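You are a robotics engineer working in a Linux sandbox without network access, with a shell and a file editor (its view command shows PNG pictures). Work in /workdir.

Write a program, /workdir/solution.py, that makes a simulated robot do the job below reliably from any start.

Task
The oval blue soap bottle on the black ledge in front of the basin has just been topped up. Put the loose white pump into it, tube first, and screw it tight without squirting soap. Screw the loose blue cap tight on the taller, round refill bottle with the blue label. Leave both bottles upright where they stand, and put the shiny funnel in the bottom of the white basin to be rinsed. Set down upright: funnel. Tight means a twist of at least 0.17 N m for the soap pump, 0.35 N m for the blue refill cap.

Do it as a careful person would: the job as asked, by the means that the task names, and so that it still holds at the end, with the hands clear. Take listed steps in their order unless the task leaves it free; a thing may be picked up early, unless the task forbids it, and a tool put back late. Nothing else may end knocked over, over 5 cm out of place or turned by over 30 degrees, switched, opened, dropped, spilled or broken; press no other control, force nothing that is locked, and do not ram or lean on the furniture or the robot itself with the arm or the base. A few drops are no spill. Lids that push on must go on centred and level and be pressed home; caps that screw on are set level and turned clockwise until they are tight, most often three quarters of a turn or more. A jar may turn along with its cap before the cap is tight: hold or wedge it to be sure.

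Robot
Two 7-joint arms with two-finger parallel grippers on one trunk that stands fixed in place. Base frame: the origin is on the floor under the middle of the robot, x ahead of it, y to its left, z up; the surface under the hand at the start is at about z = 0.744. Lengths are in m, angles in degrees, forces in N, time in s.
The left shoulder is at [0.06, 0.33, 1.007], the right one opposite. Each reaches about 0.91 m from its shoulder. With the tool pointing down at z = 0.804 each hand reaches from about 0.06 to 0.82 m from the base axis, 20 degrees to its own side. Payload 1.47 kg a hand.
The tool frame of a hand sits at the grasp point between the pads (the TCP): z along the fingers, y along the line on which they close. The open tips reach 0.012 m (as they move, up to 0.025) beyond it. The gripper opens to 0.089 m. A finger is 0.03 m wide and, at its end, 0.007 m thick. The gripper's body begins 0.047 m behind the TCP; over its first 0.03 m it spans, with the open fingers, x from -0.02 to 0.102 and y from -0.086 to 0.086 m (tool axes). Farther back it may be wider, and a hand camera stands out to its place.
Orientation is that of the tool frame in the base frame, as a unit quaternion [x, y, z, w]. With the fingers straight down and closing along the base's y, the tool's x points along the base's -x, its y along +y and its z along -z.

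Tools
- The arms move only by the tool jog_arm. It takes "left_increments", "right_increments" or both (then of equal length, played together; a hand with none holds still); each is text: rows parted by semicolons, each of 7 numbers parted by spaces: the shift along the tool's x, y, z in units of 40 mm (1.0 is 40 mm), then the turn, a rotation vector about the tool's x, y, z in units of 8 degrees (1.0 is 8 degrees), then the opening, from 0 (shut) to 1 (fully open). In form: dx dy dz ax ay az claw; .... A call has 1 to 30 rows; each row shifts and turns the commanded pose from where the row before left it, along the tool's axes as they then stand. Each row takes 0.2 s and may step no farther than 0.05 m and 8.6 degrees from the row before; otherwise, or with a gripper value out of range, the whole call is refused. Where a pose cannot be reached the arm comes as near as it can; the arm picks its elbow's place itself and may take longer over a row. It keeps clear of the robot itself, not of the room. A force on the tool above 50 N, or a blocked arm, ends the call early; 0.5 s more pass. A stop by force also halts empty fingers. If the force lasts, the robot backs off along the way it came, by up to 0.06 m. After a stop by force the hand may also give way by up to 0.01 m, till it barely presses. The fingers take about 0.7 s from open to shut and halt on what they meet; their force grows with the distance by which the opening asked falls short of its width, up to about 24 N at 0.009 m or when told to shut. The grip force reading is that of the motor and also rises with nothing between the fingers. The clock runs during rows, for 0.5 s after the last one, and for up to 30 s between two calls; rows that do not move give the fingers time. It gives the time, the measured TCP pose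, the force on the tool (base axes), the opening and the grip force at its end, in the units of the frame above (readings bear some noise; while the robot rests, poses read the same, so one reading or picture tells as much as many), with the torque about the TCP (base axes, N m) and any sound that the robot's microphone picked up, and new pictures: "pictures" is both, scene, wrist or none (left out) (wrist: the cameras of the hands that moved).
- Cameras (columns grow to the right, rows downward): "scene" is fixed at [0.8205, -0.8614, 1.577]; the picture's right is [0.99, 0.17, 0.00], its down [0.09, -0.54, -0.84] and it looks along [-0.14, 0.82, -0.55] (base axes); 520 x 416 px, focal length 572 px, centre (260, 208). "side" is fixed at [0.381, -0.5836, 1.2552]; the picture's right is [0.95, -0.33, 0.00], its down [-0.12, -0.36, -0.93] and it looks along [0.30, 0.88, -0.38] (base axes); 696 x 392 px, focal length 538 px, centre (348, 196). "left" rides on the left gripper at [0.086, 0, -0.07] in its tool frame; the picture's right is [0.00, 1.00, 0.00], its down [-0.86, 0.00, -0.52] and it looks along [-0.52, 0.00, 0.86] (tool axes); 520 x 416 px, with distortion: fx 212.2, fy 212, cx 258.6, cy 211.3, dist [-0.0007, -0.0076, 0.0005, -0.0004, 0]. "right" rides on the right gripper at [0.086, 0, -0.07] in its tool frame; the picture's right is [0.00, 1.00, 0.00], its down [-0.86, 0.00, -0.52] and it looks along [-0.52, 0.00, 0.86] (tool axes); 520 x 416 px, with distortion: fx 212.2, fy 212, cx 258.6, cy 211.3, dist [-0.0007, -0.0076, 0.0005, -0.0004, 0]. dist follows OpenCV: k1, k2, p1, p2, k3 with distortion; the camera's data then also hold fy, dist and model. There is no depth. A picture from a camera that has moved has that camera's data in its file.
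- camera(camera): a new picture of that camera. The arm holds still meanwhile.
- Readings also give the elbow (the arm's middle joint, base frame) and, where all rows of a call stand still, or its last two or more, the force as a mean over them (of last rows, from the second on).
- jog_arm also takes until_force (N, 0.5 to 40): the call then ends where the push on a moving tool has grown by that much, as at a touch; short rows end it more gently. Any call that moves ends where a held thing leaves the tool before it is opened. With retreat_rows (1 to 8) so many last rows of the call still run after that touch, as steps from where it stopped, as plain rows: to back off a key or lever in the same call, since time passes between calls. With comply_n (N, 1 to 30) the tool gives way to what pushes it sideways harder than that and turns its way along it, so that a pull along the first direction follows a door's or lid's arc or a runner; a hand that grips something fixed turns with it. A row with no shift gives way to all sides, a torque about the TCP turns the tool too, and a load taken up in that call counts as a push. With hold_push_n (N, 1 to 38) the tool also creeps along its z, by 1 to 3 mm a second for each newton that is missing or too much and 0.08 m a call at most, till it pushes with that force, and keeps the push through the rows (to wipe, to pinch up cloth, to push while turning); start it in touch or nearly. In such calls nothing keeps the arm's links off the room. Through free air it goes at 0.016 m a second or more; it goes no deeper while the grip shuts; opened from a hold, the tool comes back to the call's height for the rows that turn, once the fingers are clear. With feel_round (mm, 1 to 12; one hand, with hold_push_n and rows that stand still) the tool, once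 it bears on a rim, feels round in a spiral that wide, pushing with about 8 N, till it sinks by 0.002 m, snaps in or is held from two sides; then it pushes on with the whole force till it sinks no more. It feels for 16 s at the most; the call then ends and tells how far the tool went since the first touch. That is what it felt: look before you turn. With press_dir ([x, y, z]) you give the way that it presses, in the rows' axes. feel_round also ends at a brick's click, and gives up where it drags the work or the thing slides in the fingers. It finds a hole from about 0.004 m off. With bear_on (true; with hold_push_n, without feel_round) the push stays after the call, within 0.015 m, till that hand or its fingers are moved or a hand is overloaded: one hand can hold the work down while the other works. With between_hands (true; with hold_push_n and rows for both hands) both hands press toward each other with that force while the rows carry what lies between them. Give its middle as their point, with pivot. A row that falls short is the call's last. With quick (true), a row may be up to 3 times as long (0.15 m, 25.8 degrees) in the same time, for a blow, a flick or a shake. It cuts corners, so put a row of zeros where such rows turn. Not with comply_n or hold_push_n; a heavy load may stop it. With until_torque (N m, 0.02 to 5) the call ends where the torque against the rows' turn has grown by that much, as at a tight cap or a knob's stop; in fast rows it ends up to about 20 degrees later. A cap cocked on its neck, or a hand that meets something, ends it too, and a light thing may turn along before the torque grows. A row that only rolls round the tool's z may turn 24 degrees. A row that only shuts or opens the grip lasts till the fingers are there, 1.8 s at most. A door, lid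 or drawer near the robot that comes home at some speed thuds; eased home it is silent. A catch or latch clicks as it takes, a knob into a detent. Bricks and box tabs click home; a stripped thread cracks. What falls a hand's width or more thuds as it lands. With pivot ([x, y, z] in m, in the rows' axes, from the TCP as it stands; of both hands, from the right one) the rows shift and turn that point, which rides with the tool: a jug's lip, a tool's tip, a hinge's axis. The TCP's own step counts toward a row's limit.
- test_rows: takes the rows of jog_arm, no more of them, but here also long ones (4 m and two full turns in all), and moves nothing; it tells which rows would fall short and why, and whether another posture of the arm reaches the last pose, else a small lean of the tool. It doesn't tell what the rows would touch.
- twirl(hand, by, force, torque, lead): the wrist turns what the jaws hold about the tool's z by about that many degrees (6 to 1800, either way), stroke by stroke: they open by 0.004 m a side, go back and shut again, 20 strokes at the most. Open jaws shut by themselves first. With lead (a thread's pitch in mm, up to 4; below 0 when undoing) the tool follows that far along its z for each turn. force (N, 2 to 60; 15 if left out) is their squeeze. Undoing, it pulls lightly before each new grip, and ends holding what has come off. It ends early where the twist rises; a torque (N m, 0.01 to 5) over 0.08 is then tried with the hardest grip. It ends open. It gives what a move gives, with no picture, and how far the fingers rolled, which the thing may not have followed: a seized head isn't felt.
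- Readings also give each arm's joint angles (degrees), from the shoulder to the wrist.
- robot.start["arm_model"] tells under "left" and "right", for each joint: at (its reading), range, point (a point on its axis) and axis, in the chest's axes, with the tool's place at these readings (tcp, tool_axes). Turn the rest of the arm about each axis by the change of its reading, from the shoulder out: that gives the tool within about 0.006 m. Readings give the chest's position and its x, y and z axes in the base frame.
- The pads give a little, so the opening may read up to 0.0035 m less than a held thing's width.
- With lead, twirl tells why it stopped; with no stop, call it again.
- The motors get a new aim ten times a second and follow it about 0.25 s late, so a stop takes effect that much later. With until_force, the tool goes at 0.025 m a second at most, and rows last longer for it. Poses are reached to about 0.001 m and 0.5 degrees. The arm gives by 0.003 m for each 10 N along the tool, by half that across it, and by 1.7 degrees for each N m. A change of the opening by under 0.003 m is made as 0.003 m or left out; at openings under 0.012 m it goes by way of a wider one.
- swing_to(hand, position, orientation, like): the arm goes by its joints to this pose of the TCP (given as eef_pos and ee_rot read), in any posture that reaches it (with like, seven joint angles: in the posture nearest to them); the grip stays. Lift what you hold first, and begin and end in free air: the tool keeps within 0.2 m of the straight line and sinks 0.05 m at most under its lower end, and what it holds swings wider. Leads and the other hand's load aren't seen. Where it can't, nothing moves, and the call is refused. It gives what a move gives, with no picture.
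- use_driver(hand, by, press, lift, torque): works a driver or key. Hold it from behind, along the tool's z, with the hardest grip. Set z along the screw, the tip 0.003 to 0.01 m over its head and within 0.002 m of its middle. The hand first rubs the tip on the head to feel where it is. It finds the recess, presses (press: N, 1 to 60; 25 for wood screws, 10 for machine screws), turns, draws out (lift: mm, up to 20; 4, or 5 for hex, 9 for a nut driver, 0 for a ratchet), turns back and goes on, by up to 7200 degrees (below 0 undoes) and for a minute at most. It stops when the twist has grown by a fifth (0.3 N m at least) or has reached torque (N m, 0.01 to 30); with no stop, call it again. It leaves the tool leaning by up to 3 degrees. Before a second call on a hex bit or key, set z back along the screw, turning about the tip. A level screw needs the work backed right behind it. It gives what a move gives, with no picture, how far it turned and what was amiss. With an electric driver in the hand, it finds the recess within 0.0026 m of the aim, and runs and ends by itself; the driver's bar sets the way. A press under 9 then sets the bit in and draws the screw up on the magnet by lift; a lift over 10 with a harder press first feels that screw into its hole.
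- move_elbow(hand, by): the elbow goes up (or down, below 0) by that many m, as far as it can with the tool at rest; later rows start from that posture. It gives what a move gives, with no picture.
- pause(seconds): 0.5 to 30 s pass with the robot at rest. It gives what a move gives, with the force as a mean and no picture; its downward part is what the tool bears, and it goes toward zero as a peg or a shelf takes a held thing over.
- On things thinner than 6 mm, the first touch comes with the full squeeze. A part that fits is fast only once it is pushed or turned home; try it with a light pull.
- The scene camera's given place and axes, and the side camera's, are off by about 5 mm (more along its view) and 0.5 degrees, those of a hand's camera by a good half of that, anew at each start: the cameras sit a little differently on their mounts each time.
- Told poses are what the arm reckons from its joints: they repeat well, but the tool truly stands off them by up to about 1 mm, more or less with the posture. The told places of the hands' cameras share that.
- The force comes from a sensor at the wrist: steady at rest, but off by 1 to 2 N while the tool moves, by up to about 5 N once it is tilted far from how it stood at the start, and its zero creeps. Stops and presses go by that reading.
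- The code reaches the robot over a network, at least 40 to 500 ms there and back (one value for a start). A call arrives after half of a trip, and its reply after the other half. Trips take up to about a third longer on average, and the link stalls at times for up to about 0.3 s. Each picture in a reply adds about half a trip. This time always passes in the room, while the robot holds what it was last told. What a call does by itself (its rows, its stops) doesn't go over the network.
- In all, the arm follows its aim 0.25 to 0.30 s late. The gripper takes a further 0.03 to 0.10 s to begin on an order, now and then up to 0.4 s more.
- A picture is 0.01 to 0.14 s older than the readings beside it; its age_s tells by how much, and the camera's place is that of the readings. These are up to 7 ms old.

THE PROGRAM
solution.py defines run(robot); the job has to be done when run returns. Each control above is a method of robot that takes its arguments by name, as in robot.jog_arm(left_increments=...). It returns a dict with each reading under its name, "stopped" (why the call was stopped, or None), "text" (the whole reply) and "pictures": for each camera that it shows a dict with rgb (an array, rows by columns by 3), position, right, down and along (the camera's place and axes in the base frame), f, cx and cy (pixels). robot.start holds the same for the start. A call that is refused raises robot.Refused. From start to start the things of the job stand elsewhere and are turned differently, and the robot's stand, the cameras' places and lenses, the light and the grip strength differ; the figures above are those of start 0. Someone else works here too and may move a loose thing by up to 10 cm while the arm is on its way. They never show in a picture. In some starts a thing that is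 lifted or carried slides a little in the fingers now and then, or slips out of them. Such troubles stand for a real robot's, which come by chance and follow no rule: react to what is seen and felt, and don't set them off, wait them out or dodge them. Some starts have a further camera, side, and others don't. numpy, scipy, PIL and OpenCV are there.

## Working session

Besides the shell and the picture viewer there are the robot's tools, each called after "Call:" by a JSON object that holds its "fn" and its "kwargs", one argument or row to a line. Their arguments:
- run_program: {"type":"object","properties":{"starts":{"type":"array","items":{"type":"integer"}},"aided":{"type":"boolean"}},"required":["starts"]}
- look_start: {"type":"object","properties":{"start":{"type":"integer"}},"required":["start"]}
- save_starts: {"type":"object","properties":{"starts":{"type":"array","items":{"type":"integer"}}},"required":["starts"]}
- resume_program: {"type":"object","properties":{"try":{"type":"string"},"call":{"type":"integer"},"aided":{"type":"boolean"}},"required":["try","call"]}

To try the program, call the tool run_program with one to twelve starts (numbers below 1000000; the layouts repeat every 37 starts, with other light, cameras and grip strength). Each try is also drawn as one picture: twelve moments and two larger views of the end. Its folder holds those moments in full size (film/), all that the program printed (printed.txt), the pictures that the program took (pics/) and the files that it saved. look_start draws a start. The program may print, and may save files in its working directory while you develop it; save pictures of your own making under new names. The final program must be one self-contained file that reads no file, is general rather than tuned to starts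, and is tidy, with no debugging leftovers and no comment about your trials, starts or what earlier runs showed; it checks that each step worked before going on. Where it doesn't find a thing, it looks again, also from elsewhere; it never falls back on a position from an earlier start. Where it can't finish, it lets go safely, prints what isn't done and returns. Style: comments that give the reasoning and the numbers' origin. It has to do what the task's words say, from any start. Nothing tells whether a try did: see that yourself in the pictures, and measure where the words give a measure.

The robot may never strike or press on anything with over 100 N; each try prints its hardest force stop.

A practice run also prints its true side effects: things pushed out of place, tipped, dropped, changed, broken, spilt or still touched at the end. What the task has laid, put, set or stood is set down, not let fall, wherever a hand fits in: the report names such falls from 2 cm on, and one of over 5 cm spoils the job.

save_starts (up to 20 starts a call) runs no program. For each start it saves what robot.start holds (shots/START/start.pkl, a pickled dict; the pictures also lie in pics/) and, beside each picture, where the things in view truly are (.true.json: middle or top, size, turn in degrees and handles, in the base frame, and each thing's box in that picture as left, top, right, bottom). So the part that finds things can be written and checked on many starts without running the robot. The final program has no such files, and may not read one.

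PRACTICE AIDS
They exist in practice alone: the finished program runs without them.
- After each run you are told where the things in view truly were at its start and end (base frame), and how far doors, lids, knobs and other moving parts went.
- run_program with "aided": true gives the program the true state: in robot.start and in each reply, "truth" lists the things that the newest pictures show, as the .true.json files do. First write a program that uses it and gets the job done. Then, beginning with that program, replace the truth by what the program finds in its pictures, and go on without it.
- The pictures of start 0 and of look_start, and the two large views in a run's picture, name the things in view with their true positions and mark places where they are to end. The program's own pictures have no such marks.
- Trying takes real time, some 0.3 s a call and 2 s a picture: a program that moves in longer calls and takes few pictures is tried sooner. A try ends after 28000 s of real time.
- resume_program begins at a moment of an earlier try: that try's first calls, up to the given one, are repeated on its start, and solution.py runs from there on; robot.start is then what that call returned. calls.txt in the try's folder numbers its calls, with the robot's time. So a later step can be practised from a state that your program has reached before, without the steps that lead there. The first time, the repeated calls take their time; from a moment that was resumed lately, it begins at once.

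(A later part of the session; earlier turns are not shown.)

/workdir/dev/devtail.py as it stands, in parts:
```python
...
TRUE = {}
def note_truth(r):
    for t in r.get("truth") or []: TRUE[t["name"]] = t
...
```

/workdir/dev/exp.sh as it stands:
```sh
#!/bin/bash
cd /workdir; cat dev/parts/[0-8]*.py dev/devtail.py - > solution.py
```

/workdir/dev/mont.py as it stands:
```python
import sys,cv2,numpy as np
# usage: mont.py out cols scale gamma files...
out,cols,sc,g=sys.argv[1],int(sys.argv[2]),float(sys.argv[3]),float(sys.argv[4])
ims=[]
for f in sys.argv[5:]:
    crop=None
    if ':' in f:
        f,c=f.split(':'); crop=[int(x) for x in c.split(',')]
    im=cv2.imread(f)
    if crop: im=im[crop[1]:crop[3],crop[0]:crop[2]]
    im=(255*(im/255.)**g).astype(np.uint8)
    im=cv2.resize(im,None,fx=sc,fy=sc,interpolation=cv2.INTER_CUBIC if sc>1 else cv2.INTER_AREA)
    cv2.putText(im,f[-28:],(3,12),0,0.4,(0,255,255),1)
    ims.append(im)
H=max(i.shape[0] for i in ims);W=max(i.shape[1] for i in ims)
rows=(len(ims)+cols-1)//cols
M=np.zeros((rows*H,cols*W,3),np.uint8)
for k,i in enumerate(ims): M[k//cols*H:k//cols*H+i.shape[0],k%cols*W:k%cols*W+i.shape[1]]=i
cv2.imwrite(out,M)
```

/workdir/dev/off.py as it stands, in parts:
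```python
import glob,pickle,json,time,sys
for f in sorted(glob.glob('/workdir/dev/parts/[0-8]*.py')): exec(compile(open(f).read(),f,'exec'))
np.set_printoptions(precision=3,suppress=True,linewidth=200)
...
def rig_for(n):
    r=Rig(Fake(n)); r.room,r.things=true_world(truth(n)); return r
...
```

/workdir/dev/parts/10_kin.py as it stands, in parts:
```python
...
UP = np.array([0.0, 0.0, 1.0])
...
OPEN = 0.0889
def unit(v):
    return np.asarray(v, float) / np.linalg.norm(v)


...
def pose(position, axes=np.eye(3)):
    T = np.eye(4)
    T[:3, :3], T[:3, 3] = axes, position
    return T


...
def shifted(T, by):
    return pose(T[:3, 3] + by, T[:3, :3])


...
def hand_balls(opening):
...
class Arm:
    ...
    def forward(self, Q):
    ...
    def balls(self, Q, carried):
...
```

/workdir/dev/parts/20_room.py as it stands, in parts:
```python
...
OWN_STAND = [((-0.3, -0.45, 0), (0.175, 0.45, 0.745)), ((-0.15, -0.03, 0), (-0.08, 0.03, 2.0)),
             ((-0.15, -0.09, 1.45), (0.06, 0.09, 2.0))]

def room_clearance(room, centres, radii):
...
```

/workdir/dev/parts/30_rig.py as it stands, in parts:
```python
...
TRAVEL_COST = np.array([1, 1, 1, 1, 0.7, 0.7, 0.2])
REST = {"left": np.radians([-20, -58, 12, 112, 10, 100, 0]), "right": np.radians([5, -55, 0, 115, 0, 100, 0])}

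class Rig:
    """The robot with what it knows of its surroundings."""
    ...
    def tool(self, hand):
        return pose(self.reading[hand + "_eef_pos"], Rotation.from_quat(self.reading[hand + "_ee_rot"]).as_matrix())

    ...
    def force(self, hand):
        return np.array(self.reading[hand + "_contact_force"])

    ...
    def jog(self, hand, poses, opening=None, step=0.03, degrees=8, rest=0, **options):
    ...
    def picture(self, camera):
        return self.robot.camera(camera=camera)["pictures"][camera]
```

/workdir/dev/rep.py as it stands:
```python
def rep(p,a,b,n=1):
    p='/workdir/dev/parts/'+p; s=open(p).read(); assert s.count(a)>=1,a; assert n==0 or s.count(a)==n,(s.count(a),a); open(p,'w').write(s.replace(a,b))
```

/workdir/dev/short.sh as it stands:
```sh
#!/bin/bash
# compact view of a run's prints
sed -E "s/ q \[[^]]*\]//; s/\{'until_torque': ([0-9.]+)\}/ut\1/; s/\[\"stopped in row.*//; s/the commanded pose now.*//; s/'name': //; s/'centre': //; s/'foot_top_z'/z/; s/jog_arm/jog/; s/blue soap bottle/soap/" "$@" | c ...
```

View /tmp/m.png

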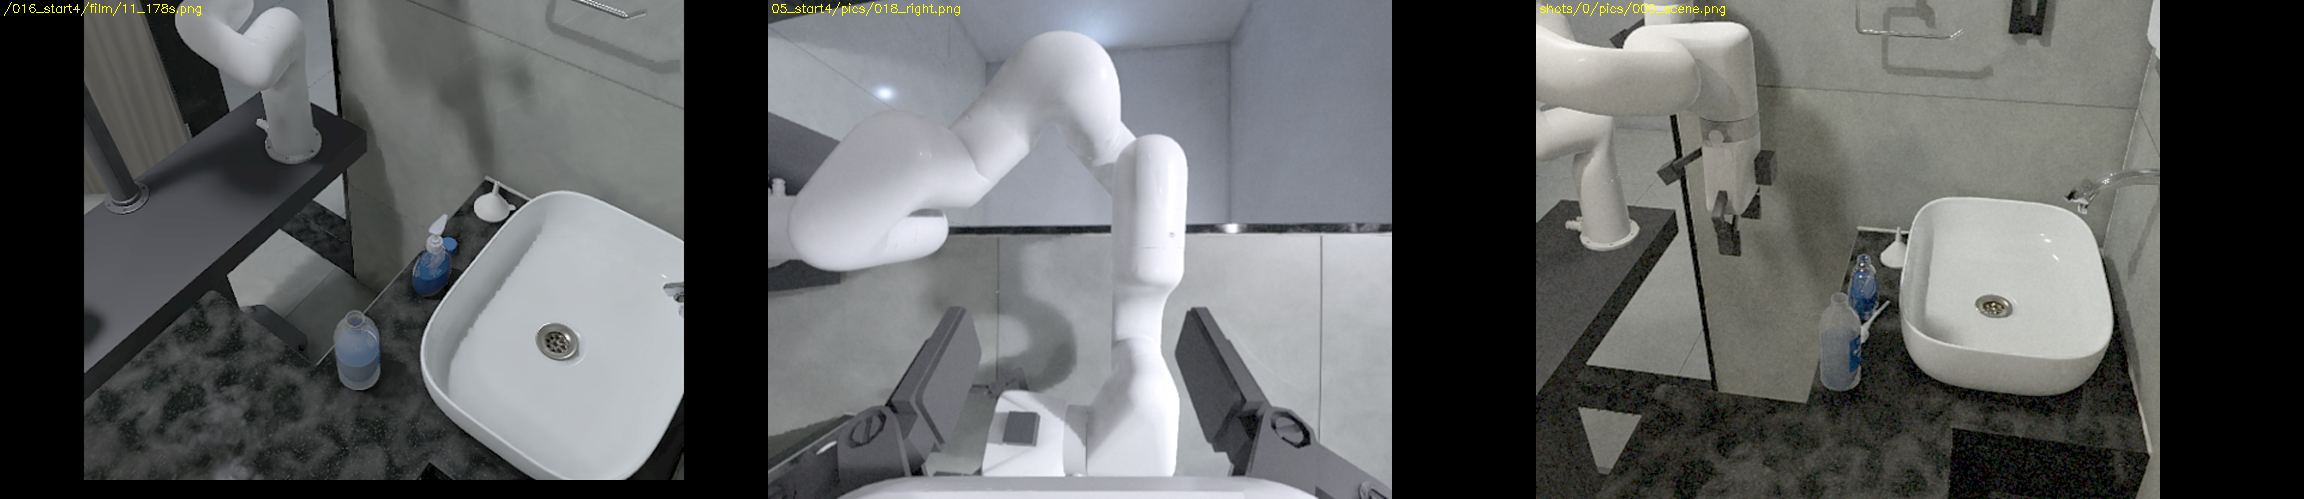

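```bash
cd /workdir && python3 - <<'E'
import sys; sys.path.insert(0,'/workdir/dev')
from rep import rep
rep('20_room.py','''((-0.15, -0.09, 1.45), (0.06, 0.09, 2.0))]''','''((-0.15, -0.09, 1.45), (0.06, 0.09, 2.0)), ((-0.5, -1.0, 0), (-0.2, 1.0, 2.0))]''')
E
cat > /tmp/t.py <<'E'
exec(open('/workdir/dev/off.py').read())
r=rig_for(0); h='left'; rng=np.random.default_rng(0)
Q=np.radians(np.c_[rng.uniform(-90,30,20000),rng.uniform(-50,-15,20000),rng.uniform(-20,70,20000),rng.uniform(80,125,20000),rng.uniform(-10,35,20000),rng.uniform(80,120,20000),np.zeros(20000)])
p,R=r.arms[h].forward(Q)[:2]; ok=(p[:,2]>1.2)&(p[:,0]<0.38)&(p[:,1]>0.27)&(R[:,2,2]<-0.97); Q=Q[ok];p=p[ok]
C,rad=r.arms[h].balls(Q,hand_balls(OPEN)); m=np.min([room_clearance(pose([bx,.17,0]),C[:,3:],rad[3:]).min(1) for bx in (.766,.816,.866,.916)],0)
for i in np.argsort(-m)[:8]: print(m[i].round(3),np.degrees(Q[i]).round(),p[i])
E
python3 /tmp/t.py
```

```text
0.08 [-50. -33.  42.  94.  10. 112.   0.] [0.364 0.272 1.218]
0.07 [-32. -34.  22. 103.  14. 119.   0.] [0.296 0.284 1.203]
0.07 [-30. -39.  25.  99.   7. 110.   0.] [0.319 0.274 1.249]
0.068 [-51. -35.  38.  97.   8. 115.   0.] [0.338 0.305 1.214]
0.067 [-43. -41.  28. 104.  12. 108.   0.] [0.329 0.302 1.218]
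0.066 [-49. -40.  25.  93.  17. 117.   0.] [0.311 0.299 1.269]
0.064 [-40. -31.  31.  99.   9. 109.   0.] [0.358 0.302 1.213]
0.064 [-49. -44.  27. 107.  25.  99.   0.] [0.374 0.293 1.222]
```

```bash
cd /workdir && python3 - <<'E'
import sys; sys.path.insert(0,'/workdir/dev')
from rep import rep
rep('30_rig.py','''[-20, -58, 12, 112, 10, 100, 0]), "right": np.radians([5, -55, 0, 115, 0, 100, 0])''','''[-42, -38, 30, 100, 15, 108, 0]), "right": np.radians([5, -30, 0, 110, 0, 100, 0])''')
E
dev/exp.sh < /tmp/run.py
```

```text
(no output)
```

Call:
{"fn": "resume_program", "kwargs": {
  "try": "runs/013_start4",
  "call": 96,
  "aided": true
}}

```text
start 4: the program ran to its end; ended at 311 s after 105 calls; force stops 0; side effects: refill is still touched; refill/cap is still touched; picture: runs/018_start4/film.png
truly, at the start (base frame, m): blue soap bottle middle [0.516, 0.207, 0.805], turned -96.0 degrees; soap refill bottle middle [0.524, -0.01, 0.83], turned 169.0 degrees; funnel middle [0.519, 0.434, 0.783], turned 41.0 degrees; basin top [0.766, 0.22, 0.78], turned -90.0 degrees; blue refill cap middle [0.5, 0.29, 0.753], turned -90.0 degrees; soap pump head middle [0.504, 0.09, 0.755], slid to -0.0 (shut 0.0, open 0.011); soap pump middle [0.538, 0.165, 0.758], turned -19.0 degrees
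truly, at the end (base frame, m): blue soap bottle middle [0.517, 0.207, 0.805], turned -97.0 degrees; soap refill bottle middle [0.524, -0.01, 0.83], turned 168.0 degrees; funnel middle [0.519, 0.434, 0.783], turned 41.0 degrees; basin top [0.766, 0.22, 0.78], turned -90.0 degrees; blue refill cap middle [0.524, -0.01, 0.91], turned 158.0 degrees; soap pump middle [0.517, 0.207, 0.813], turned -172.0 degrees; soap pump head middle [0.516, 0.216, 0.895], slid to -0.0 (shut 0.0, open 0.011); clear spare bottle middle [0.53, -0.4, 0.805], turned -82.0 degrees; bar of soap middle [0.645, -0.385, 0.759], turned -80.0 degrees; tap knob middle [0.869, 0.216, 1.034], turned to 0.0 degrees (shut 0.0, open 90.0)
truly, parts that move: soap pump head slides from 0 (shut) to 11 (open) mm: -0 at the start, -0 to -0 on the way, -0 at the end; tap knob turns from 0 (shut) to 90 (open) degrees: 0 at the start, 0 to 0 on the way, 0 at the end; spare pump head slides from 0 (shut) to 11 (open) mm: -0 at the start, -0 to -0 on the way, -0 at the end
.26] w 0.0325 27.9  
#81 snap left 
   az 43.6 left [-0.08, 0.0, -0.01] 178.0 169.0
#82 288.8 jog_arm right  [0.5234, -0.0097, 0.9276] q [30, 20, 6, 98, -2, 62, -5]  F [0.5, -1.4, 2.9] M [0.17, 0.09, 0.31] w 0.0319 28.1  
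#83 snap left 
   az 40.6 left [-0.05, 0.04, -0.1] 176.0 168.0
#84 290.7 jog_arm right  [0.5235, -0.0094, 0.9277] q [30, 20, 5, 98, -2, 63, -2]  F [0.1, -1.4, 3.0] M [0.24, 0.02, 0.4] w 0.0325 27.8  
#85 snap left 
   az 38.0 left [-0.11, 0.03, -0.18] 173.0 168.0
#86 292.6 jog_arm right  [0.5231, -0.0091, 0.9278] q [30, 20, 5, 98, -2, 62, 1]  F [0.0, -1.6, 3.1] M [0.35, 0.13, 0.46] w 0.0325 28.3  
#87 snap left 
   az 34.9 left [-0.17, 0.0, -0.23] 170.0 168.0
#88 294.6 jog_arm right  [0.5232, -0.0093, 0.9277] q [31, 20, 4, 98, -2, 62, 4]  F [0.1, -1.6, 3.2] M [0.3, 0.02, 0.44] w 0.0325 27.5  
#89 snap left 
   az 32.0 left [-0.16, 0.07, -0.23] 168.0 168.0
#90 296.6 jog_arm right  [0.5231, -0.0095, 0.9277] q [31, 20, 4, 98, -1, 62, 6]  F [0.2, -2.0, 3.3] M [0.23, 0.02, 0.56] w 0.0325 28.1  
#91 snap left 
   az 29.4 left [-0.1, 0.02, -0.33] 166.0 168.0
#92 298.6 jog_arm right  [0.5231, -0.0091, 0.9278] q [31, 20, 4, 98, -1, 62, 10]  F [-0.2, -2.1, 3.3] M [0.31, -0.05, 0.58] w 0.0325 27.8  
#93 snap left 
   az 26.0 left [-0.21, 0.03, -0.36] 163.0 168.0
#94 300.6 jog_arm right  [0.5232, -0.0087, 0.9278] q [32, 20, 3, 98, -1, 62, 12]  F [0.4, -1.4, 2.7] M [0.34, -0.01, 0.6] w 0.0325 27.7  
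#95 snap left 
   az 23.3 left [-0.18, 0.07, -0.35] 161.0 168.0
#96 302.5 jog_arm right  [0.5232, -0.0089, 0.9276] q [32, 20, 3, 98, -1, 62, 15]  F [0.3, -1.7, 3.3] M [0.29, 0.14, 0.56] w 0.0328 28.0  
#97 snap left 
   az 20.2 left [-0.16, 0.01, -0.35] 159.0 168.0
#98 304.4 jog_arm right  [0.5234, -0.009, 0.9274] q [32, 20, 3, 98, -1, 62, 18]  F [0.9, -1.3, 0.5] M [0.26, 0.1, 0.64] w 0.0328 28.0  
#99 snap left 
   az 17.2 left [-0.08, 0.04, -0.45] 158.0 168.0
#100 306.4 jog_arm right  [0.5236, -0.009, 0.9274] q [33, 20, 2, 98, -1, 62, 21]  F [1.4, -1.5, 0.2] M [0.14, 0.06, 0.64] w 0.0331 28.0  
#101 snap left 
   az 14.4 left [-0.09, 0.0, -0.44] 158.0 168.0
#102 308.3 jog_arm right  [0.5236, -0.0091, 0.9274] q [33, 20, 2, 98, -1, 62, 24]  F [1.9, -0.5, 0.1] M [0.22, 0.14, 0.58] w 0.0331 27.9  
#103 snap left 
   az 11.0 left [-0.09, -0.05, -0.4] 158.0 168.0
#104 310.2 jog_arm right  [0.5237, -0.009, 0.9274] q [33, 20, 2, 98, 0, 63, 27]  F [0.4, -1.1, 0.4] M [0.13, 0.07, 0.52] w 0.0331 28.4  
#105 snap left 
   az 8.0 left [-0.09, 0.0, -0.29] 158.0 168.0
```

```bash
cd /workdir; R=$(ls -d runs/*|tail -1); W=150 dev/short.sh $R/printed.txt | grep -v snap | sed 's/blue refill //; s/soap refill bottle/refill/' | tail -n +5 | head -75; rm -f /tmp/m.png; python3 dev/mont.py /tmp/m.png 4 0.9 0.7 $(ls $R/pics/*_{left,right}.png | sort | head -16)
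```

```text
#6 159.0 swing_to left  [0.4936, 0.269, 0.9674] dq 2 F [-0.2, 0.1, 0.1] M [-0.01, -0.04, 0.0] w 0.0397 0.2  
#7 160.6 swing_to left  [0.4536, 0.2858, 1.0785] dq 0 F [-0.3, 0.2, 0.1] M [-0.03, -0.05, 0.0] w 0.0397 0.1  
#8 162.3 swing_to left  [0.3488, 0.2725, 1.228] dq 0 F [-0.3, 0.1, -0.3] M [0.0, -0.05, 0.0] w 0.0397 0.0  
#9 164.2 swing_to right  [0.4032, 0.1387, 0.748] dq 1 F [0.2, -0.7, 0.9] M [0.05, 0.15, 0.1] w 0.0884 0.1  
#10 165.7 swing_to right  [0.5412, 0.0036, 1.0028] dq 1 F [0.7, -0.3, 0.4] M [0.03, 0.06, -0.03] w 0.0884 0.0  
#11 167.2 swing_to right  [0.5159, -0.1894, 1.2247] dq 0 F [0.5, -0.7, 0.7] M [0.12, 0.04, -0.03] w 0.0884 0.0  
#12 169.1 swing_to right  [0.4299, -0.3167, 1.1726] dq 2 F [0.7, -0.7, 0.5] M [0.11, 0.08, -0.07] w 0.0884 0.1  
#13 170.9 swing_to right  [0.3579, -0.3041, 1.1764] dq 0 F [0.0, -0.6, 0.3] M [0.1, 0.01, 0.01] w 0.0884 0.0  
#14 174.8 jog left  [0.4809, 0.3018, 0.8354]  F [0.4, -1.4, -0.4] M [0.12, 0.03, 0.1] w 0.0397 0.1  
#15 176.4 jog left  [0.4801, 0.3018, 0.836]  F [0.4, -1.1, -0.5] M [0.09, 0.01, 0.09] w 0.0496 0.1  
#17 178.7 jog left  [0.4939, 0.2936, 0.7727]  F [0.1, -1.0, -0.5] M [0.07, -0.02, 0.1] w 0.0496 0.0  
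#19 180.4 jog left  [0.4938, 0.2936, 0.7729]  F [0.2, -1.0, -0.4] M [0.07, -0.01, 0.09] w 0.0331 27.8  
#21 183.5 jog left  [0.4798, 0.3014, 0.9954]  F [0.5, -0.7, -0.5] M [0.04, 0.0, 0.06] w 0.0331 27.7  
   TRUE {'cap', [0.486, 0.298, 0.976], 'yaw': -90.0, 'tilt': 0, z: [0.967, 0.984]}
#23 187.2 jog left  [0.5197, -0.0051, 0.97]  F [0.4, -0.7, -0.9] M [0.0, -0.01, 0.02] w 0.0331 27.9  
#24 188.2 jog left  [0.5198, -0.0042, 0.9688]  F [0.4, -0.7, -0.7] M [0.01, 0.01, 0.01] w 0.0331 27.9  
   TRUE {'cap', [0.524, -0.01, 0.949], 'yaw': -110.0, 'tilt': 0, z: [0.94, 0.958]}
   TRUE {'refill', [0.524, -0.01, 0.83], 'yaw': 169.0, 'tilt': 0, z: [0.744, 0.916]}
[ 0.  0. -0.]
#27 189.9 jog left  [0.52, -0.0042, 0.9474]  F [0.3, -1.1, -1.0] M [0.04, -0.01, 0.05] w 0.0331 27.6  
#28 191.0 jog left  [0.5196, -0.0042, 0.9492]  F [0.4, -0.9, -0.8] M [0.02, 0.0, 0.03] w 0.0331 28.0  
   TRUE {'cap', [0.524, -0.01, 0.93], 'yaw': -110.0, 'tilt': 0, z: [0.921, 0.938]}
#30 196.3 jog left {'until_force': 3} [0.5195, -0.0041, 0.9337]  F [0.6, -1.1, -0.1] M [0.03, 0.0, 0.03] w 0.0331 27.5 stopped in row 21 (left hand): 
   TRUE {'cap', [0.524, -0.01, 0.914], 'yaw': -110.0, 'tilt': 0, z: [0.905, 0.923]}
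   TRUE {'refill', [0.524, -0.01, 0.83], 'yaw': 169.0, 'tilt': 0, z: [0.744, 0.916]}
#32 197.9 jog left  [0.5194, -0.0041, 0.9336]  F [0.4, -0.9, -0.6] M [0.03, 0.01, 0.03] w 0.0505 0.0  
   TRUE {'cap', [0.524, -0.01, 0.914], 'yaw': -110.0, 'tilt': 0, z: [0.905, 0.923]}
   TRUE {'refill', [0.524, -0.01, 0.83], 'yaw': 169.0, 'tilt': 0, z: [0.744, 0.916]}
#34 199.6 jog left  [0.4899, 0.032, 0.9724]  F [0.3, -0.6, -0.6] M [-0.01, 0.0, 0.01] w 0.0505 0.1  
#36 202.6 swing_to left  [0.3818, -0.0087, 0.8594] dq 11 F [0.4, 0.0, -0.6] M [-0.04, 0.05, -0.03] w 0.0505 0.0  
#37 204.3 swing_to left  [0.3059, 0.0086, 0.7831] dq 0 F [-0.2, 0.2, -0.3] M [-0.04, -0.02, 0.01] w 0.0505 0.0  
#38 206.0 swing_to left  [0.2746, 0.0734, 0.7278] dq 2 F [-0.3, -0.4, -0.3] M [0.08, -0.03, -0.01] w 0.0505 0.0  
#39 208.6 swing_to left  [0.309, 0.1259, 0.7161] dq 3 F [-0.3, -0.8, 0.2] M [0.07, -0.02, 0.03] w 0.0505 0.0  
#40 210.3 swing_to left  [0.3709, 0.1022, 0.7472] dq 3 F [0.1, -1.7, -0.3] M [0.12, -0.01, 0.23] w 0.0505 0.0  
#41 212.0 swing_to left  [0.3821, 0.0005, 0.7937] dq 1 F [1.0, -1.9, -0.5] M [0.03, -0.01, 0.21] w 0.0505 0.1  
#42 213.3 swing_to left  [0.4649, 0.0118, 0.815] dq 1 F [1.1, -1.7, -0.5] M [-0.03, -0.04, 0.19] w 0.0505 0.1  
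#43 214.8 jog left  [0.4644, 0.0115, 0.8152]  F [1.0, -1.8, -0.6] M [-0.03, -0.05, 0.21] w 0.0887 0.0  
hold 0
#45 217.0 jog left  [0.5216, -0.0091, 0.8154]  F [1.0, -2.3, -0.4] M [-0.02, -0.02, 0.28] w 0.0887 0.1  
#46 218.7 jog left  [0.5217, -0.0089, 0.815]  F [0.3, -1.5, -0.4] M [-0.02, 0.01, 0.24] w 0.0644 27.9  
   TRUE {'cap', [0.524, -0.01, 0.914], 'yaw': -110.0, 'tilt': 0, z: [0.905, 0.923]}
   TRUE {'refill', [0.524, -0.01, 0.83], 'yaw': 169.0, 'tilt': 0, z: [0.744, 0.916]}
#48 223.0 jog right  [0.5238, -0.0094, 0.9816]  F [0.7, -1.0, 0.7] M [0.16, 0.09, 0.02] w 0.0884 0.1  
#49 224.6 jog right  [0.5236, -0.0101, 0.9812]  F [0.3, -0.9, 0.0] M [0.13, 0.06, 0.0] w 0.0435 0.1  
#51 226.6 jog right  [0.5239, -0.0102, 0.9321]  F [0.4, -1.0, 0.6] M [0.14, 0.06, 0.01] w 0.0435 0.0  
#52 227.6 jog right  [0.5241, -0.0105, 0.9321]  F [0.6, -0.9, 0.5] M [0.13, 0.1, 0.01] w 0.0435 0.1  
#53 229.4 jog right  [0.5242, -0.0101, 0.9321]  F [1.2, -0.9, 2.2] M [0.11, 0.1, 0.01] w 0.0328 27.2  
   TRUE {'cap', [0.524, -0.01, 0.914], 'yaw': -110.0, 'tilt': 0, z: [0.905, 0.923]}
   TRUE {'refill', [0.524, -0.01, 0.83], 'yaw': 169.0, 'tilt': 0, z: [0.744, 0.916]}
#55 233.7 jog right ut0.12 [0.5236, -0.0097, 0.9316]  F [-1.5, -1.5, 4.0] M [0.28, 0.28, 0.04] w 0.0328 27.9  
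#56 237.5 jog right ut0.12 [0.5231, -0.0094, 0.9311]  F [-1.2, -0.5, 4.3] M [0.39, 0.22, -0.01] w 0.0325 27.7  
#57 241.1 jog right ut0.12 [0.5242, -0.0086, 0.9308]  F [-1.4, 0.5, 5.8] M [0.38, 0.01, -0.03] w 0.0325 27.7  
   TRUE {'cap', [0.525, -0.01, 0.913], 'yaw': 74.0, 'tilt': 1, z: [0.903, 0.922]}
   TRUE {'refill', [0.525, -0.01, 0.83], 'yaw': 169.0, 'tilt': 0, z: [0.744, 0.916]}
#59 243.1 jog right  [0.5237, -0.0088, 0.9307]  F [0.5, -0.6, 0.5] M [0.09, 0.08, 0.01] w 0.0429 0.1  
#60 248.7 jog right  [0.5253, -0.012, 0.9287]  F [0.7, -0.7, 0.5] M [0.11, 0.11, 0.0] w 0.0429 0.0  
#61 249.7 jog right  [0.5248, -0.01, 0.9297]  F [0.7, -0.8, 0.1] M [0.11, 0.11, 0.01] w 0.0429 0.1  
#62 250.7 jog right  [0.5231, -0.0099, 0.9302]  F [0.6, -0.8, 0.4] M [0.1, 0.1, 0.0] w 0.0429 0.2  
#63 252.5 jog right  [0.5234, -0.0097, 0.9305]  F [1.9, -0.1, 0.5] M [0.13, 0.09, 0.0] w 0.0325 27.7  
   TRUE {'cap', [0.524, -0.01, 0.913], 'yaw': 74.0, 'tilt': 0, z: [0.904, 0.921]}
   TRUE {'refill', [0.524, -0.01, 0.83], 'yaw': 169.0, 'tilt': 0, z: [0.744, 0.916]}
#65 257.1 jog right ut0.12 [0.5235, -0.0095, 0.93]  F [-0.3, -0.1, 2.9] M [0.13, 0.11, 0.04] w 0.0325 28.0  
#66 260.7 jog right ut0.12 [0.5238, -0.0096, 0.9293]  F [-1.4, 0.7, 4.4] M [0.07, 0.17, 0.03] w 0.0325 28.0  
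#67 264.4 jog right ut0.12 [0.5236, -0.0098, 0.9289]  F [0.3, 2.0, 2.6] M [0.22, 0.02, 0.04] w 0.0325 28.5  
   TRUE {'cap', [0.524, -0.011, 0.911], 'yaw': -106.0, 'tilt': 0, z: [0.902, 0.92]}
   TRUE {'refill', [0.524, -0.01, 0.83], 'yaw': 169.0, 'tilt': 0, z: [0.744, 0.916]}
#69 266.0 jog right  [0.5246, -0.0111, 0.9275]  F [0.6, -0.9, 0.1] M [0.12, 0.08, 0.01] w 0.0423 0.1  
#70 271.7 jog right  [0.5235, -0.0097, 0.9282]  F [0.5, -0.8, 0.7] M [0.13, 0.08, 0.01] w 0.0423 0.0  
#71 272.6 jog right  [0.5246, -0.0105, 0.9295]  F [0.4, -0.9, 0.3] M [0.13, 0.07, 0.01] w 0.0423 0.0  
#72 273.6 jog right  [0.5237, -0.0094, 0.9281]  F [0.4, -0.9, 0.4] M [0.12, 0.07, 0.01] w 0.0423 0.1  
#73 274.9 jog right  [0.5239, -0.0094, 0.9282]  F [0.7, -0.6, 0.5] M [0.14, 0.05, -0.01] w 0.0325 27.6  
   TRUE {'cap', [0.524, -0.01, 0.911], 'yaw': -106.0, 'tilt': 0, z: [0.902, 0.92]}
   TRUE {'refill', [0.524, -0.01, 0.83], 'yaw': 169.0, 'tilt': 0, z: [0.744, 0.916]}
#75 280.6 jog right ut0.12 [0.5237, -0.0092, 0.9279]  F [0.3, -0.4, 0.1] M [0.15, 0.12, 0.02] w 0.0325 28.0  
#76 282.1 jog right ut0.12 [0.5238, -0.0089, 0.9276]  F [0.8, -0.2, 0.1] M [0.13, 0.11, -0.19] w 0.0325 27.4 stopped in row 4 (right hand): the torque
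```

View /tmp/m.png

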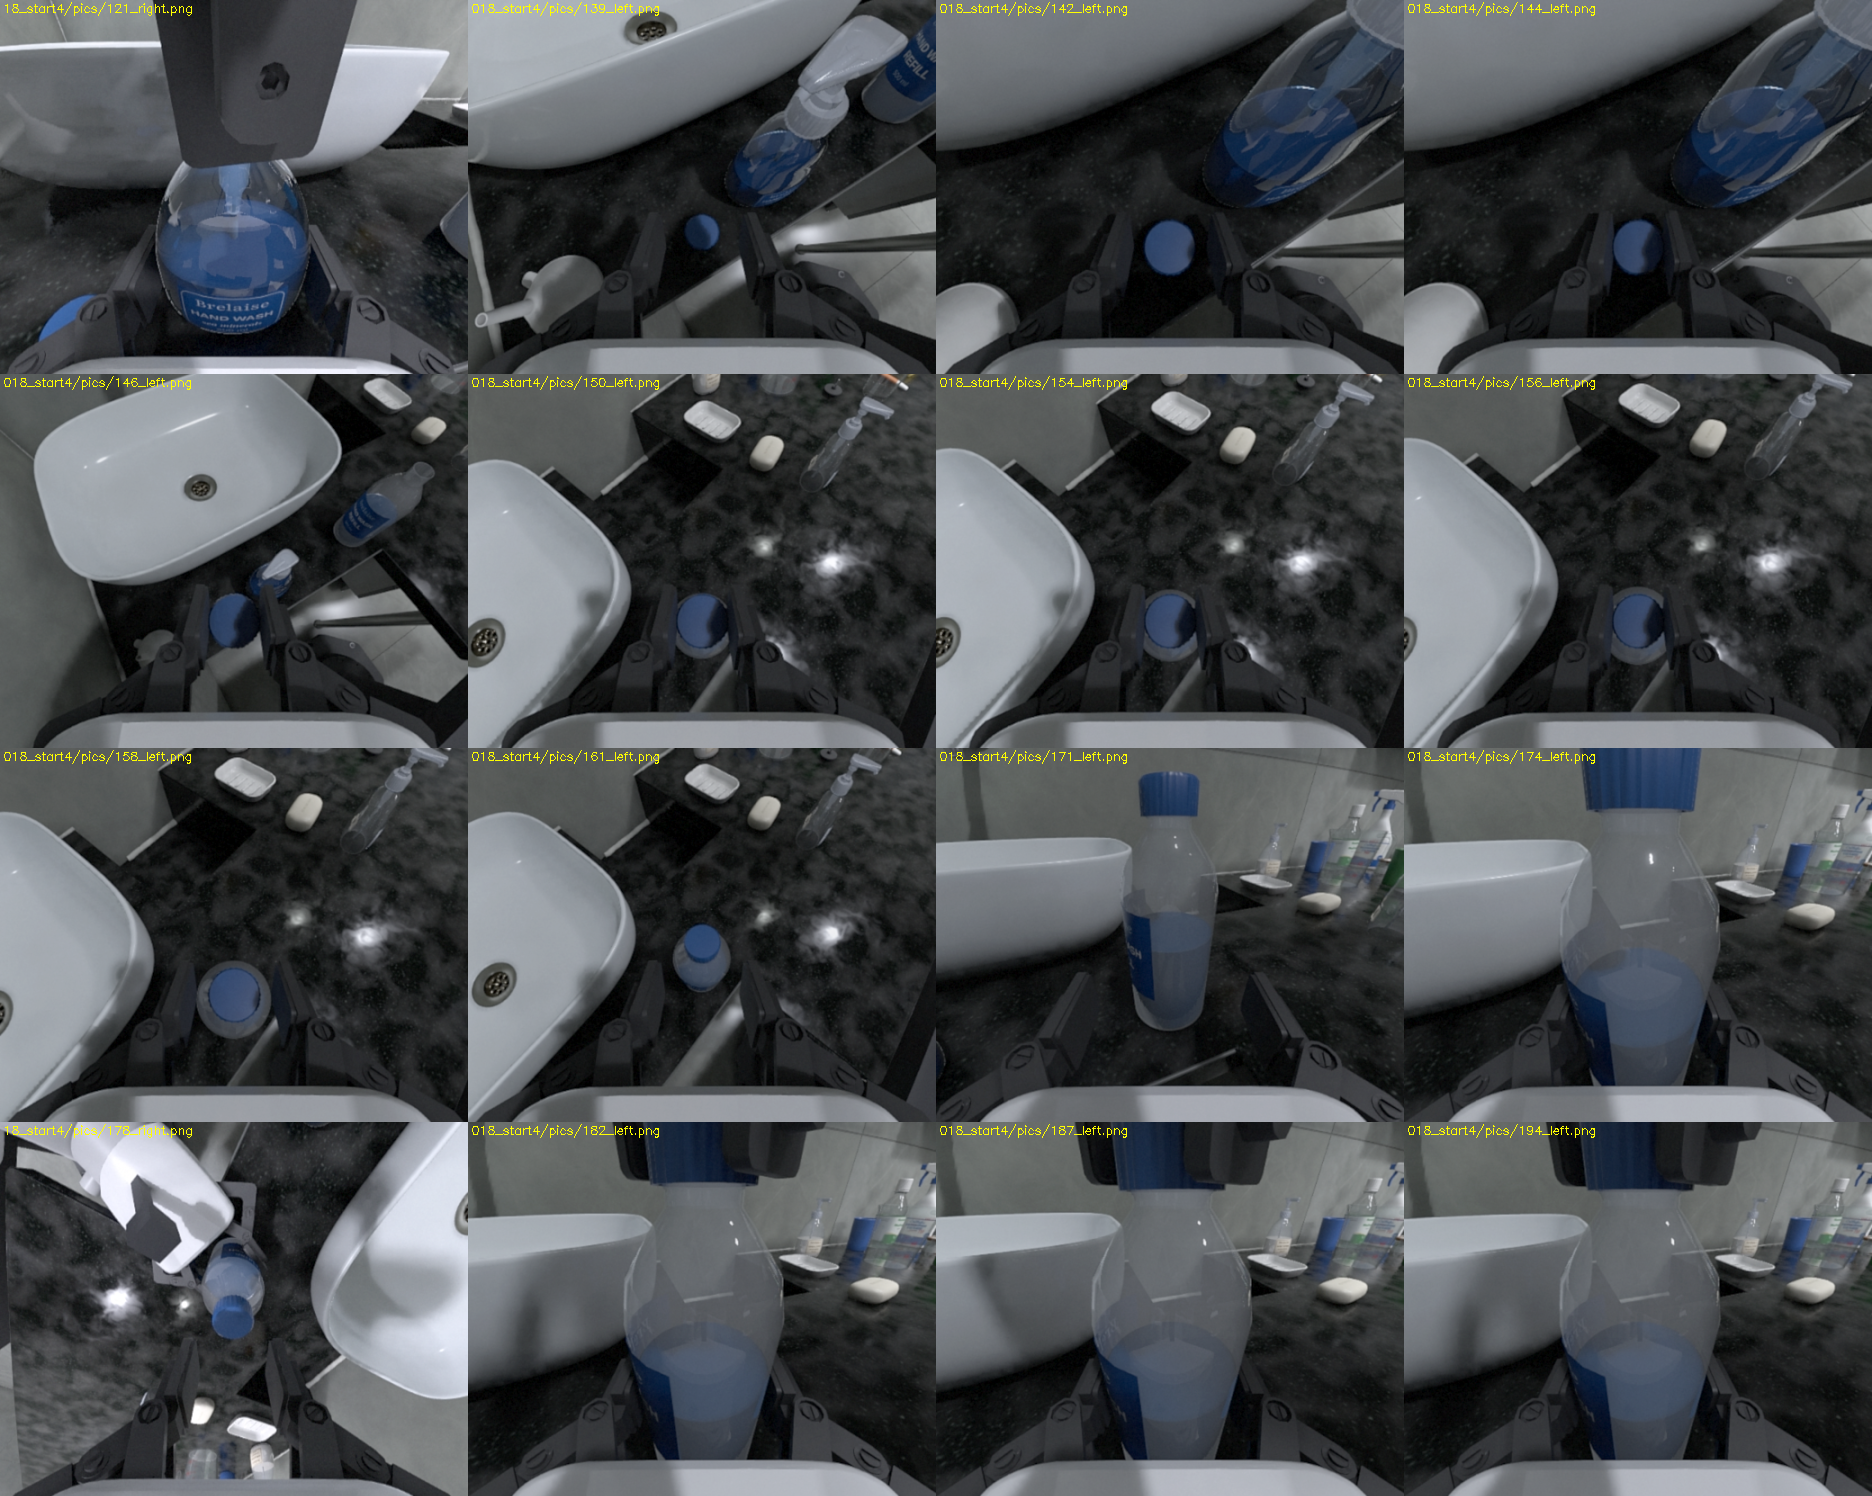

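```bash
cd /workdir; grep -A6 "^#76" runs/018_start4/printed.txt | cut -c1-200
```

```text
#76 282.1 jog_arm right {'until_torque': 0.12} [0.5238, -0.0089, 0.9276] q [29, 20, 6, 98, -3, 63, -12]  F [0.8, -0.2, 0.1] M [0.13, 0.11, -0.19] w 0.0325 27.4 stopped in row 4 (right hand): the torqu
#77 snap left turned
   TRUE {'name': 'blue refill cap', 'centre': [0.524, -0.01, 0.91], 'yaw': -177.0, 'tilt': 0, 'foot_top_z': [0.902, 0.919]}
   TRUE {'name': 'soap refill bottle', 'centre': [0.524, -0.01, 0.83], 'yaw': 169.0, 'tilt': 0, 'foot_top_z': [0.744, 0.916]}
#78 284.9 jog_arm right  [0.5237, -0.0094, 0.9275] q [29, 20, 6, 98, -2, 63, -10]  F [0.2, -1.6, 1.8] M [0.11, 0.12, 0.17] w 0.0325 28.1  
#79 snap left 
   az 46.6 left [-0.09, 0.02, 0.04] -179.0 169.0
```

```bash
cd /workdir; grep -n "" runs/018_start4/calls.txt | sed -n 120,127p; dev/exp.sh <<'E'
def run(robot):
    r=Rig(robot); note_truth(robot.start); r.claw={'left':0,'right':0}
    h='left' if robot.start['left_gripper_width']<0.04 else 'right'
    top,bottle=('blue refill cap','soap refill bottle') if h=='left' else ('soap pump','blue soap bottle')
    import io,contextlib
    A=r.tool(h); ax=unit(A[:3,2]*[1,1,0]); ay=np.cross(UP,ax)
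    for d in (0,2,-2,3,-3,4,-4,6):
        with contextlib.redirect_stdout(io.StringIO()):
            r.picture(h); B=r.tool(h); off=(np.array(TRUE[bottle]['centre'])-TRUE[top]['centre'])*[1,1,0]
            T=pose([*(B[:3,3]+off+d*1e-3*ax)[:2],A[2,3]],A[:3,:3]); r.jog(h,[T]); r.jog(h,[T]); r.picture(h); b0=np.array(TRUE[bottle]['centre']); t0=np.array(TRUE[top]['centre'])
            s=r.jog(h,[shifted(T,-0.02*UP)],step=0.001,until_force=3); r.picture(h); z=r.tool(h)[2,3]
        print(d,'off',t0-b0,'sank %.4f'%(A[2,3]-z),r.force(h),'top',TRUE[top]['centre'],TRUE[top]['tilt'],'bottle',np.array(TRUE[bottle]['centre'])-b0,TRUE[bottle]['tilt'])
        with contextlib.redirect_stdout(io.StringIO()): r.jog(h,[T],step=0.005)
E
```

```text
120:120 188.2 s jog_arm
121:121 188.4 s camera
122:122 188.8 s camera
123:123 189.9 s jog_arm
124:124 191.0 s jog_arm
125:125 191.3 s camera
126:126 196.3 s jog_arm
127:127 196.6 s camera
```

Call:
{"fn": "resume_program", "kwargs": {
  "try": "runs/018_start4",
  "call": 124,
  "aided": true
}}

```text
start 4: the program ran to its end; ended at 248 s after 56 calls; force stops 0; side effects: refill/cap is still touched; picture: runs/019_start4/film.png
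truly, at the start (base frame, m): blue soap bottle middle [0.516, 0.207, 0.805], turned -96.0 degrees; soap refill bottle middle [0.524, -0.01, 0.83], turned 169.0 degrees; funnel middle [0.519, 0.434, 0.783], turned 41.0 degrees; basin top [0.766, 0.22, 0.78], turned -90.0 degrees; blue refill cap middle [0.5, 0.29, 0.753], turned -90.0 degrees; soap pump head middle [0.504, 0.09, 0.755], slid to -0.0 (shut 0.0, open 0.011); soap pump middle [0.538, 0.165, 0.758], turned -19.0 degrees
truly, at the end (base frame, m): blue soap bottle middle [0.517, 0.207, 0.805], turned -97.0 degrees; soap refill bottle middle [0.52, -0.006, 0.83], turned 169.0 degrees; funnel middle [0.519, 0.434, 0.783], turned 41.0 degrees; basin top [0.766, 0.22, 0.78], turned -90.0 degrees; blue refill cap middle [0.524, -0.01, 0.93], turned -96.0 degrees; soap pump head middle [0.516, 0.216, 0.895], slid to -0.0 (shut 0.0, open 0.011); soap pump middle [0.517, 0.207, 0.813], turned -172.0 degrees; spare pump head middle [0.522, -0.401, 0.895], slid to -0.0 (shut 0.0, open 0.011); spare pump middle [0.53, -0.4, 0.813], turned -82.0 degrees; tap knob middle [0.869, 0.216, 1.034], turned to 0.0 degrees (shut 0.0, open 90.0); clear spare bottle middle [0.53, -0.4, 0.805], turned -82.0 degrees; bar of soap middle [0.645, -0.385, 0.759], turned -80.0 degrees
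truly, parts that move: soap pump head slides from 0 (shut) to 11 (open) mm: -0 at the start, -0 to -0 on the way, -0 at the end; tap knob turns from 0 (shut) to 90 (open) degrees: 0 at the start, 0 to 0 on the way, 0 at the end; spare pump head slides from 0 (shut) to 11 (open) mm: -0 at the start, -0 to -0 on the way, -0 at the end
0 off [ 0.    -0.001  0.1  ] sank 0.0154 [ 0.4 -0.8 -1.2] top [0.524, -0.01, 0.915] 1 bottle [-0.002  0.001  0.001] 1
2 off [ 0.    -0.001  0.101] sank 0.0053 [ 0.6 -1.   0. ] top [0.521, -0.008, 0.925] 2 bottle [0. 0. 0.] 0
-2 off [-0.001  0.002  0.1  ] sank 0.0046 [ 0.8 -0.6 -0.2] top [0.519, -0.004, 0.925] 2 bottle [0. 0. 0.] 0
3 off [ 0.002 -0.002  0.1  ] sank 0.0052 [ 0.8 -0.8 -0.4] top [0.522, -0.008, 0.925] 2 bottle [0. 0. 0.] 0
-3 off [-0.003  0.001  0.101] sank 0.0045 [ 0.6 -0.9 -0.2] top [0.517, -0.005, 0.925] 2 bottle [0. 0. 0.] 0
4 off [ 0.003 -0.002  0.1  ] sank 0.0053 [ 0.6 -0.9 -0.2] top [0.523, -0.008, 0.925] 2 bottle [0. 0. 0.] 0
-4 off [-0.002  0.003  0.1  ] sank 0.0048 [ 0.9 -0.6 -0.5] top [0.517, -0.003, 0.925] 2 bottle [0. 0. 0.] 0
6 off [ 0.004 -0.005  0.1  ] sank 0.0051 [ 0.7 -0.8 -0.2] top [0.524, -0.01, 0.925] 2 bottle [0. 0. 0.] 0
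```

Call:
{"fn": "resume_program", "kwargs": {
  "try": "runs/010_start4",
  "call": 27,
  "aided": true
}}

```text
start 4: the program ran to its end; ended at 112 s after 56 calls; force stops 0; side effects: soap bottle/cap is still touched; picture: runs/020_start4/film.png
truly, at the start (base frame, m): blue soap bottle middle [0.516, 0.207, 0.805], turned -96.0 degrees; soap refill bottle middle [0.524, -0.01, 0.83], turned 169.0 degrees; funnel middle [0.519, 0.434, 0.783], turned 41.0 degrees; basin top [0.766, 0.22, 0.78], turned -90.0 degrees; blue refill cap middle [0.5, 0.29, 0.753], turned -90.0 degrees; soap pump head middle [0.504, 0.09, 0.755], slid to -0.0 (shut 0.0, open 0.011); soap pump middle [0.538, 0.165, 0.758], turned -19.0 degrees
truly, at the end (base frame, m): blue soap bottle middle [0.521, 0.205, 0.819], turned -96.0 degrees; soap refill bottle middle [0.524, -0.01, 0.83], turned 169.0 degrees; funnel middle [0.519, 0.434, 0.783], turned 41.0 degrees; basin top [0.766, 0.22, 0.78], turned -90.0 degrees; soap pump middle [0.521, 0.205, 0.831], turned 9.0 degrees; soap pump head middle [0.522, 0.196, 0.913], slid to -0.0 (shut 0.0, open 0.011); blue refill cap middle [0.5, 0.29, 0.753], turned -90.0 degrees; tap knob middle [0.869, 0.216, 1.034], turned to 0.0 degrees (shut 0.0, open 90.0)
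truly, parts that move: soap pump head slides from 0 (shut) to 11 (open) mm: -0 at the start, -0 to -0 on the way, -0 at the end; tap knob turns from 0 (shut) to 90 (open) degrees: 0 at the start, 0 to 0 on the way, 0 at the end
0 off [0.    0.    0.027] sank 0.0144 [ 0.3 -0.2  0.8] top [0.516, 0.208, 0.817] 1 bottle [0.    0.001 0.   ] 0
2 off [ 0.    -0.001  0.012] sank 0.0147 [ 0.3 -0.8  0.4] top [0.518, 0.207, 0.817] 1 bottle [ 0.001 -0.001 -0.014] 1
-2 off [0.    0.    0.012] sank 0.0144 [ 0.1 -0.2  0.7] top [0.516, 0.207, 0.817] 1 bottle [ 0.     0.001 -0.015] 0
3 off [0.    0.    0.012] sank 0.0143 [ 0.5 -0.3  0.6] top [0.519, 0.207, 0.817] 1 bottle [ 0.001  0.001 -0.015] 1
-3 off [0.    0.    0.012] sank 0.0146 [ 0.2 -0.3  0.9] top [0.516, 0.205, 0.817] 1 bottle [ 0.     0.    -0.015] 0
4 off [0.    0.    0.012] sank 0.0147 [ 0.5 -0.6  0.6] top [0.52, 0.204, 0.817] 0 bottle [ 0.    -0.001 -0.015] 0
-4 off [-0.001 -0.001  0.012] sank 0.0146 [ 0.1 -0.3  0.7] top [0.516, 0.203, 0.817] 0 bottle [ 0.    -0.001 -0.015] 0
6 off [0.    0.    0.012] sank 0.0145 [ 0.5 -0.1  0.6] top [0.521, 0.206, 0.817] 1 bottle [ 0.001  0.    -0.015] 1
```

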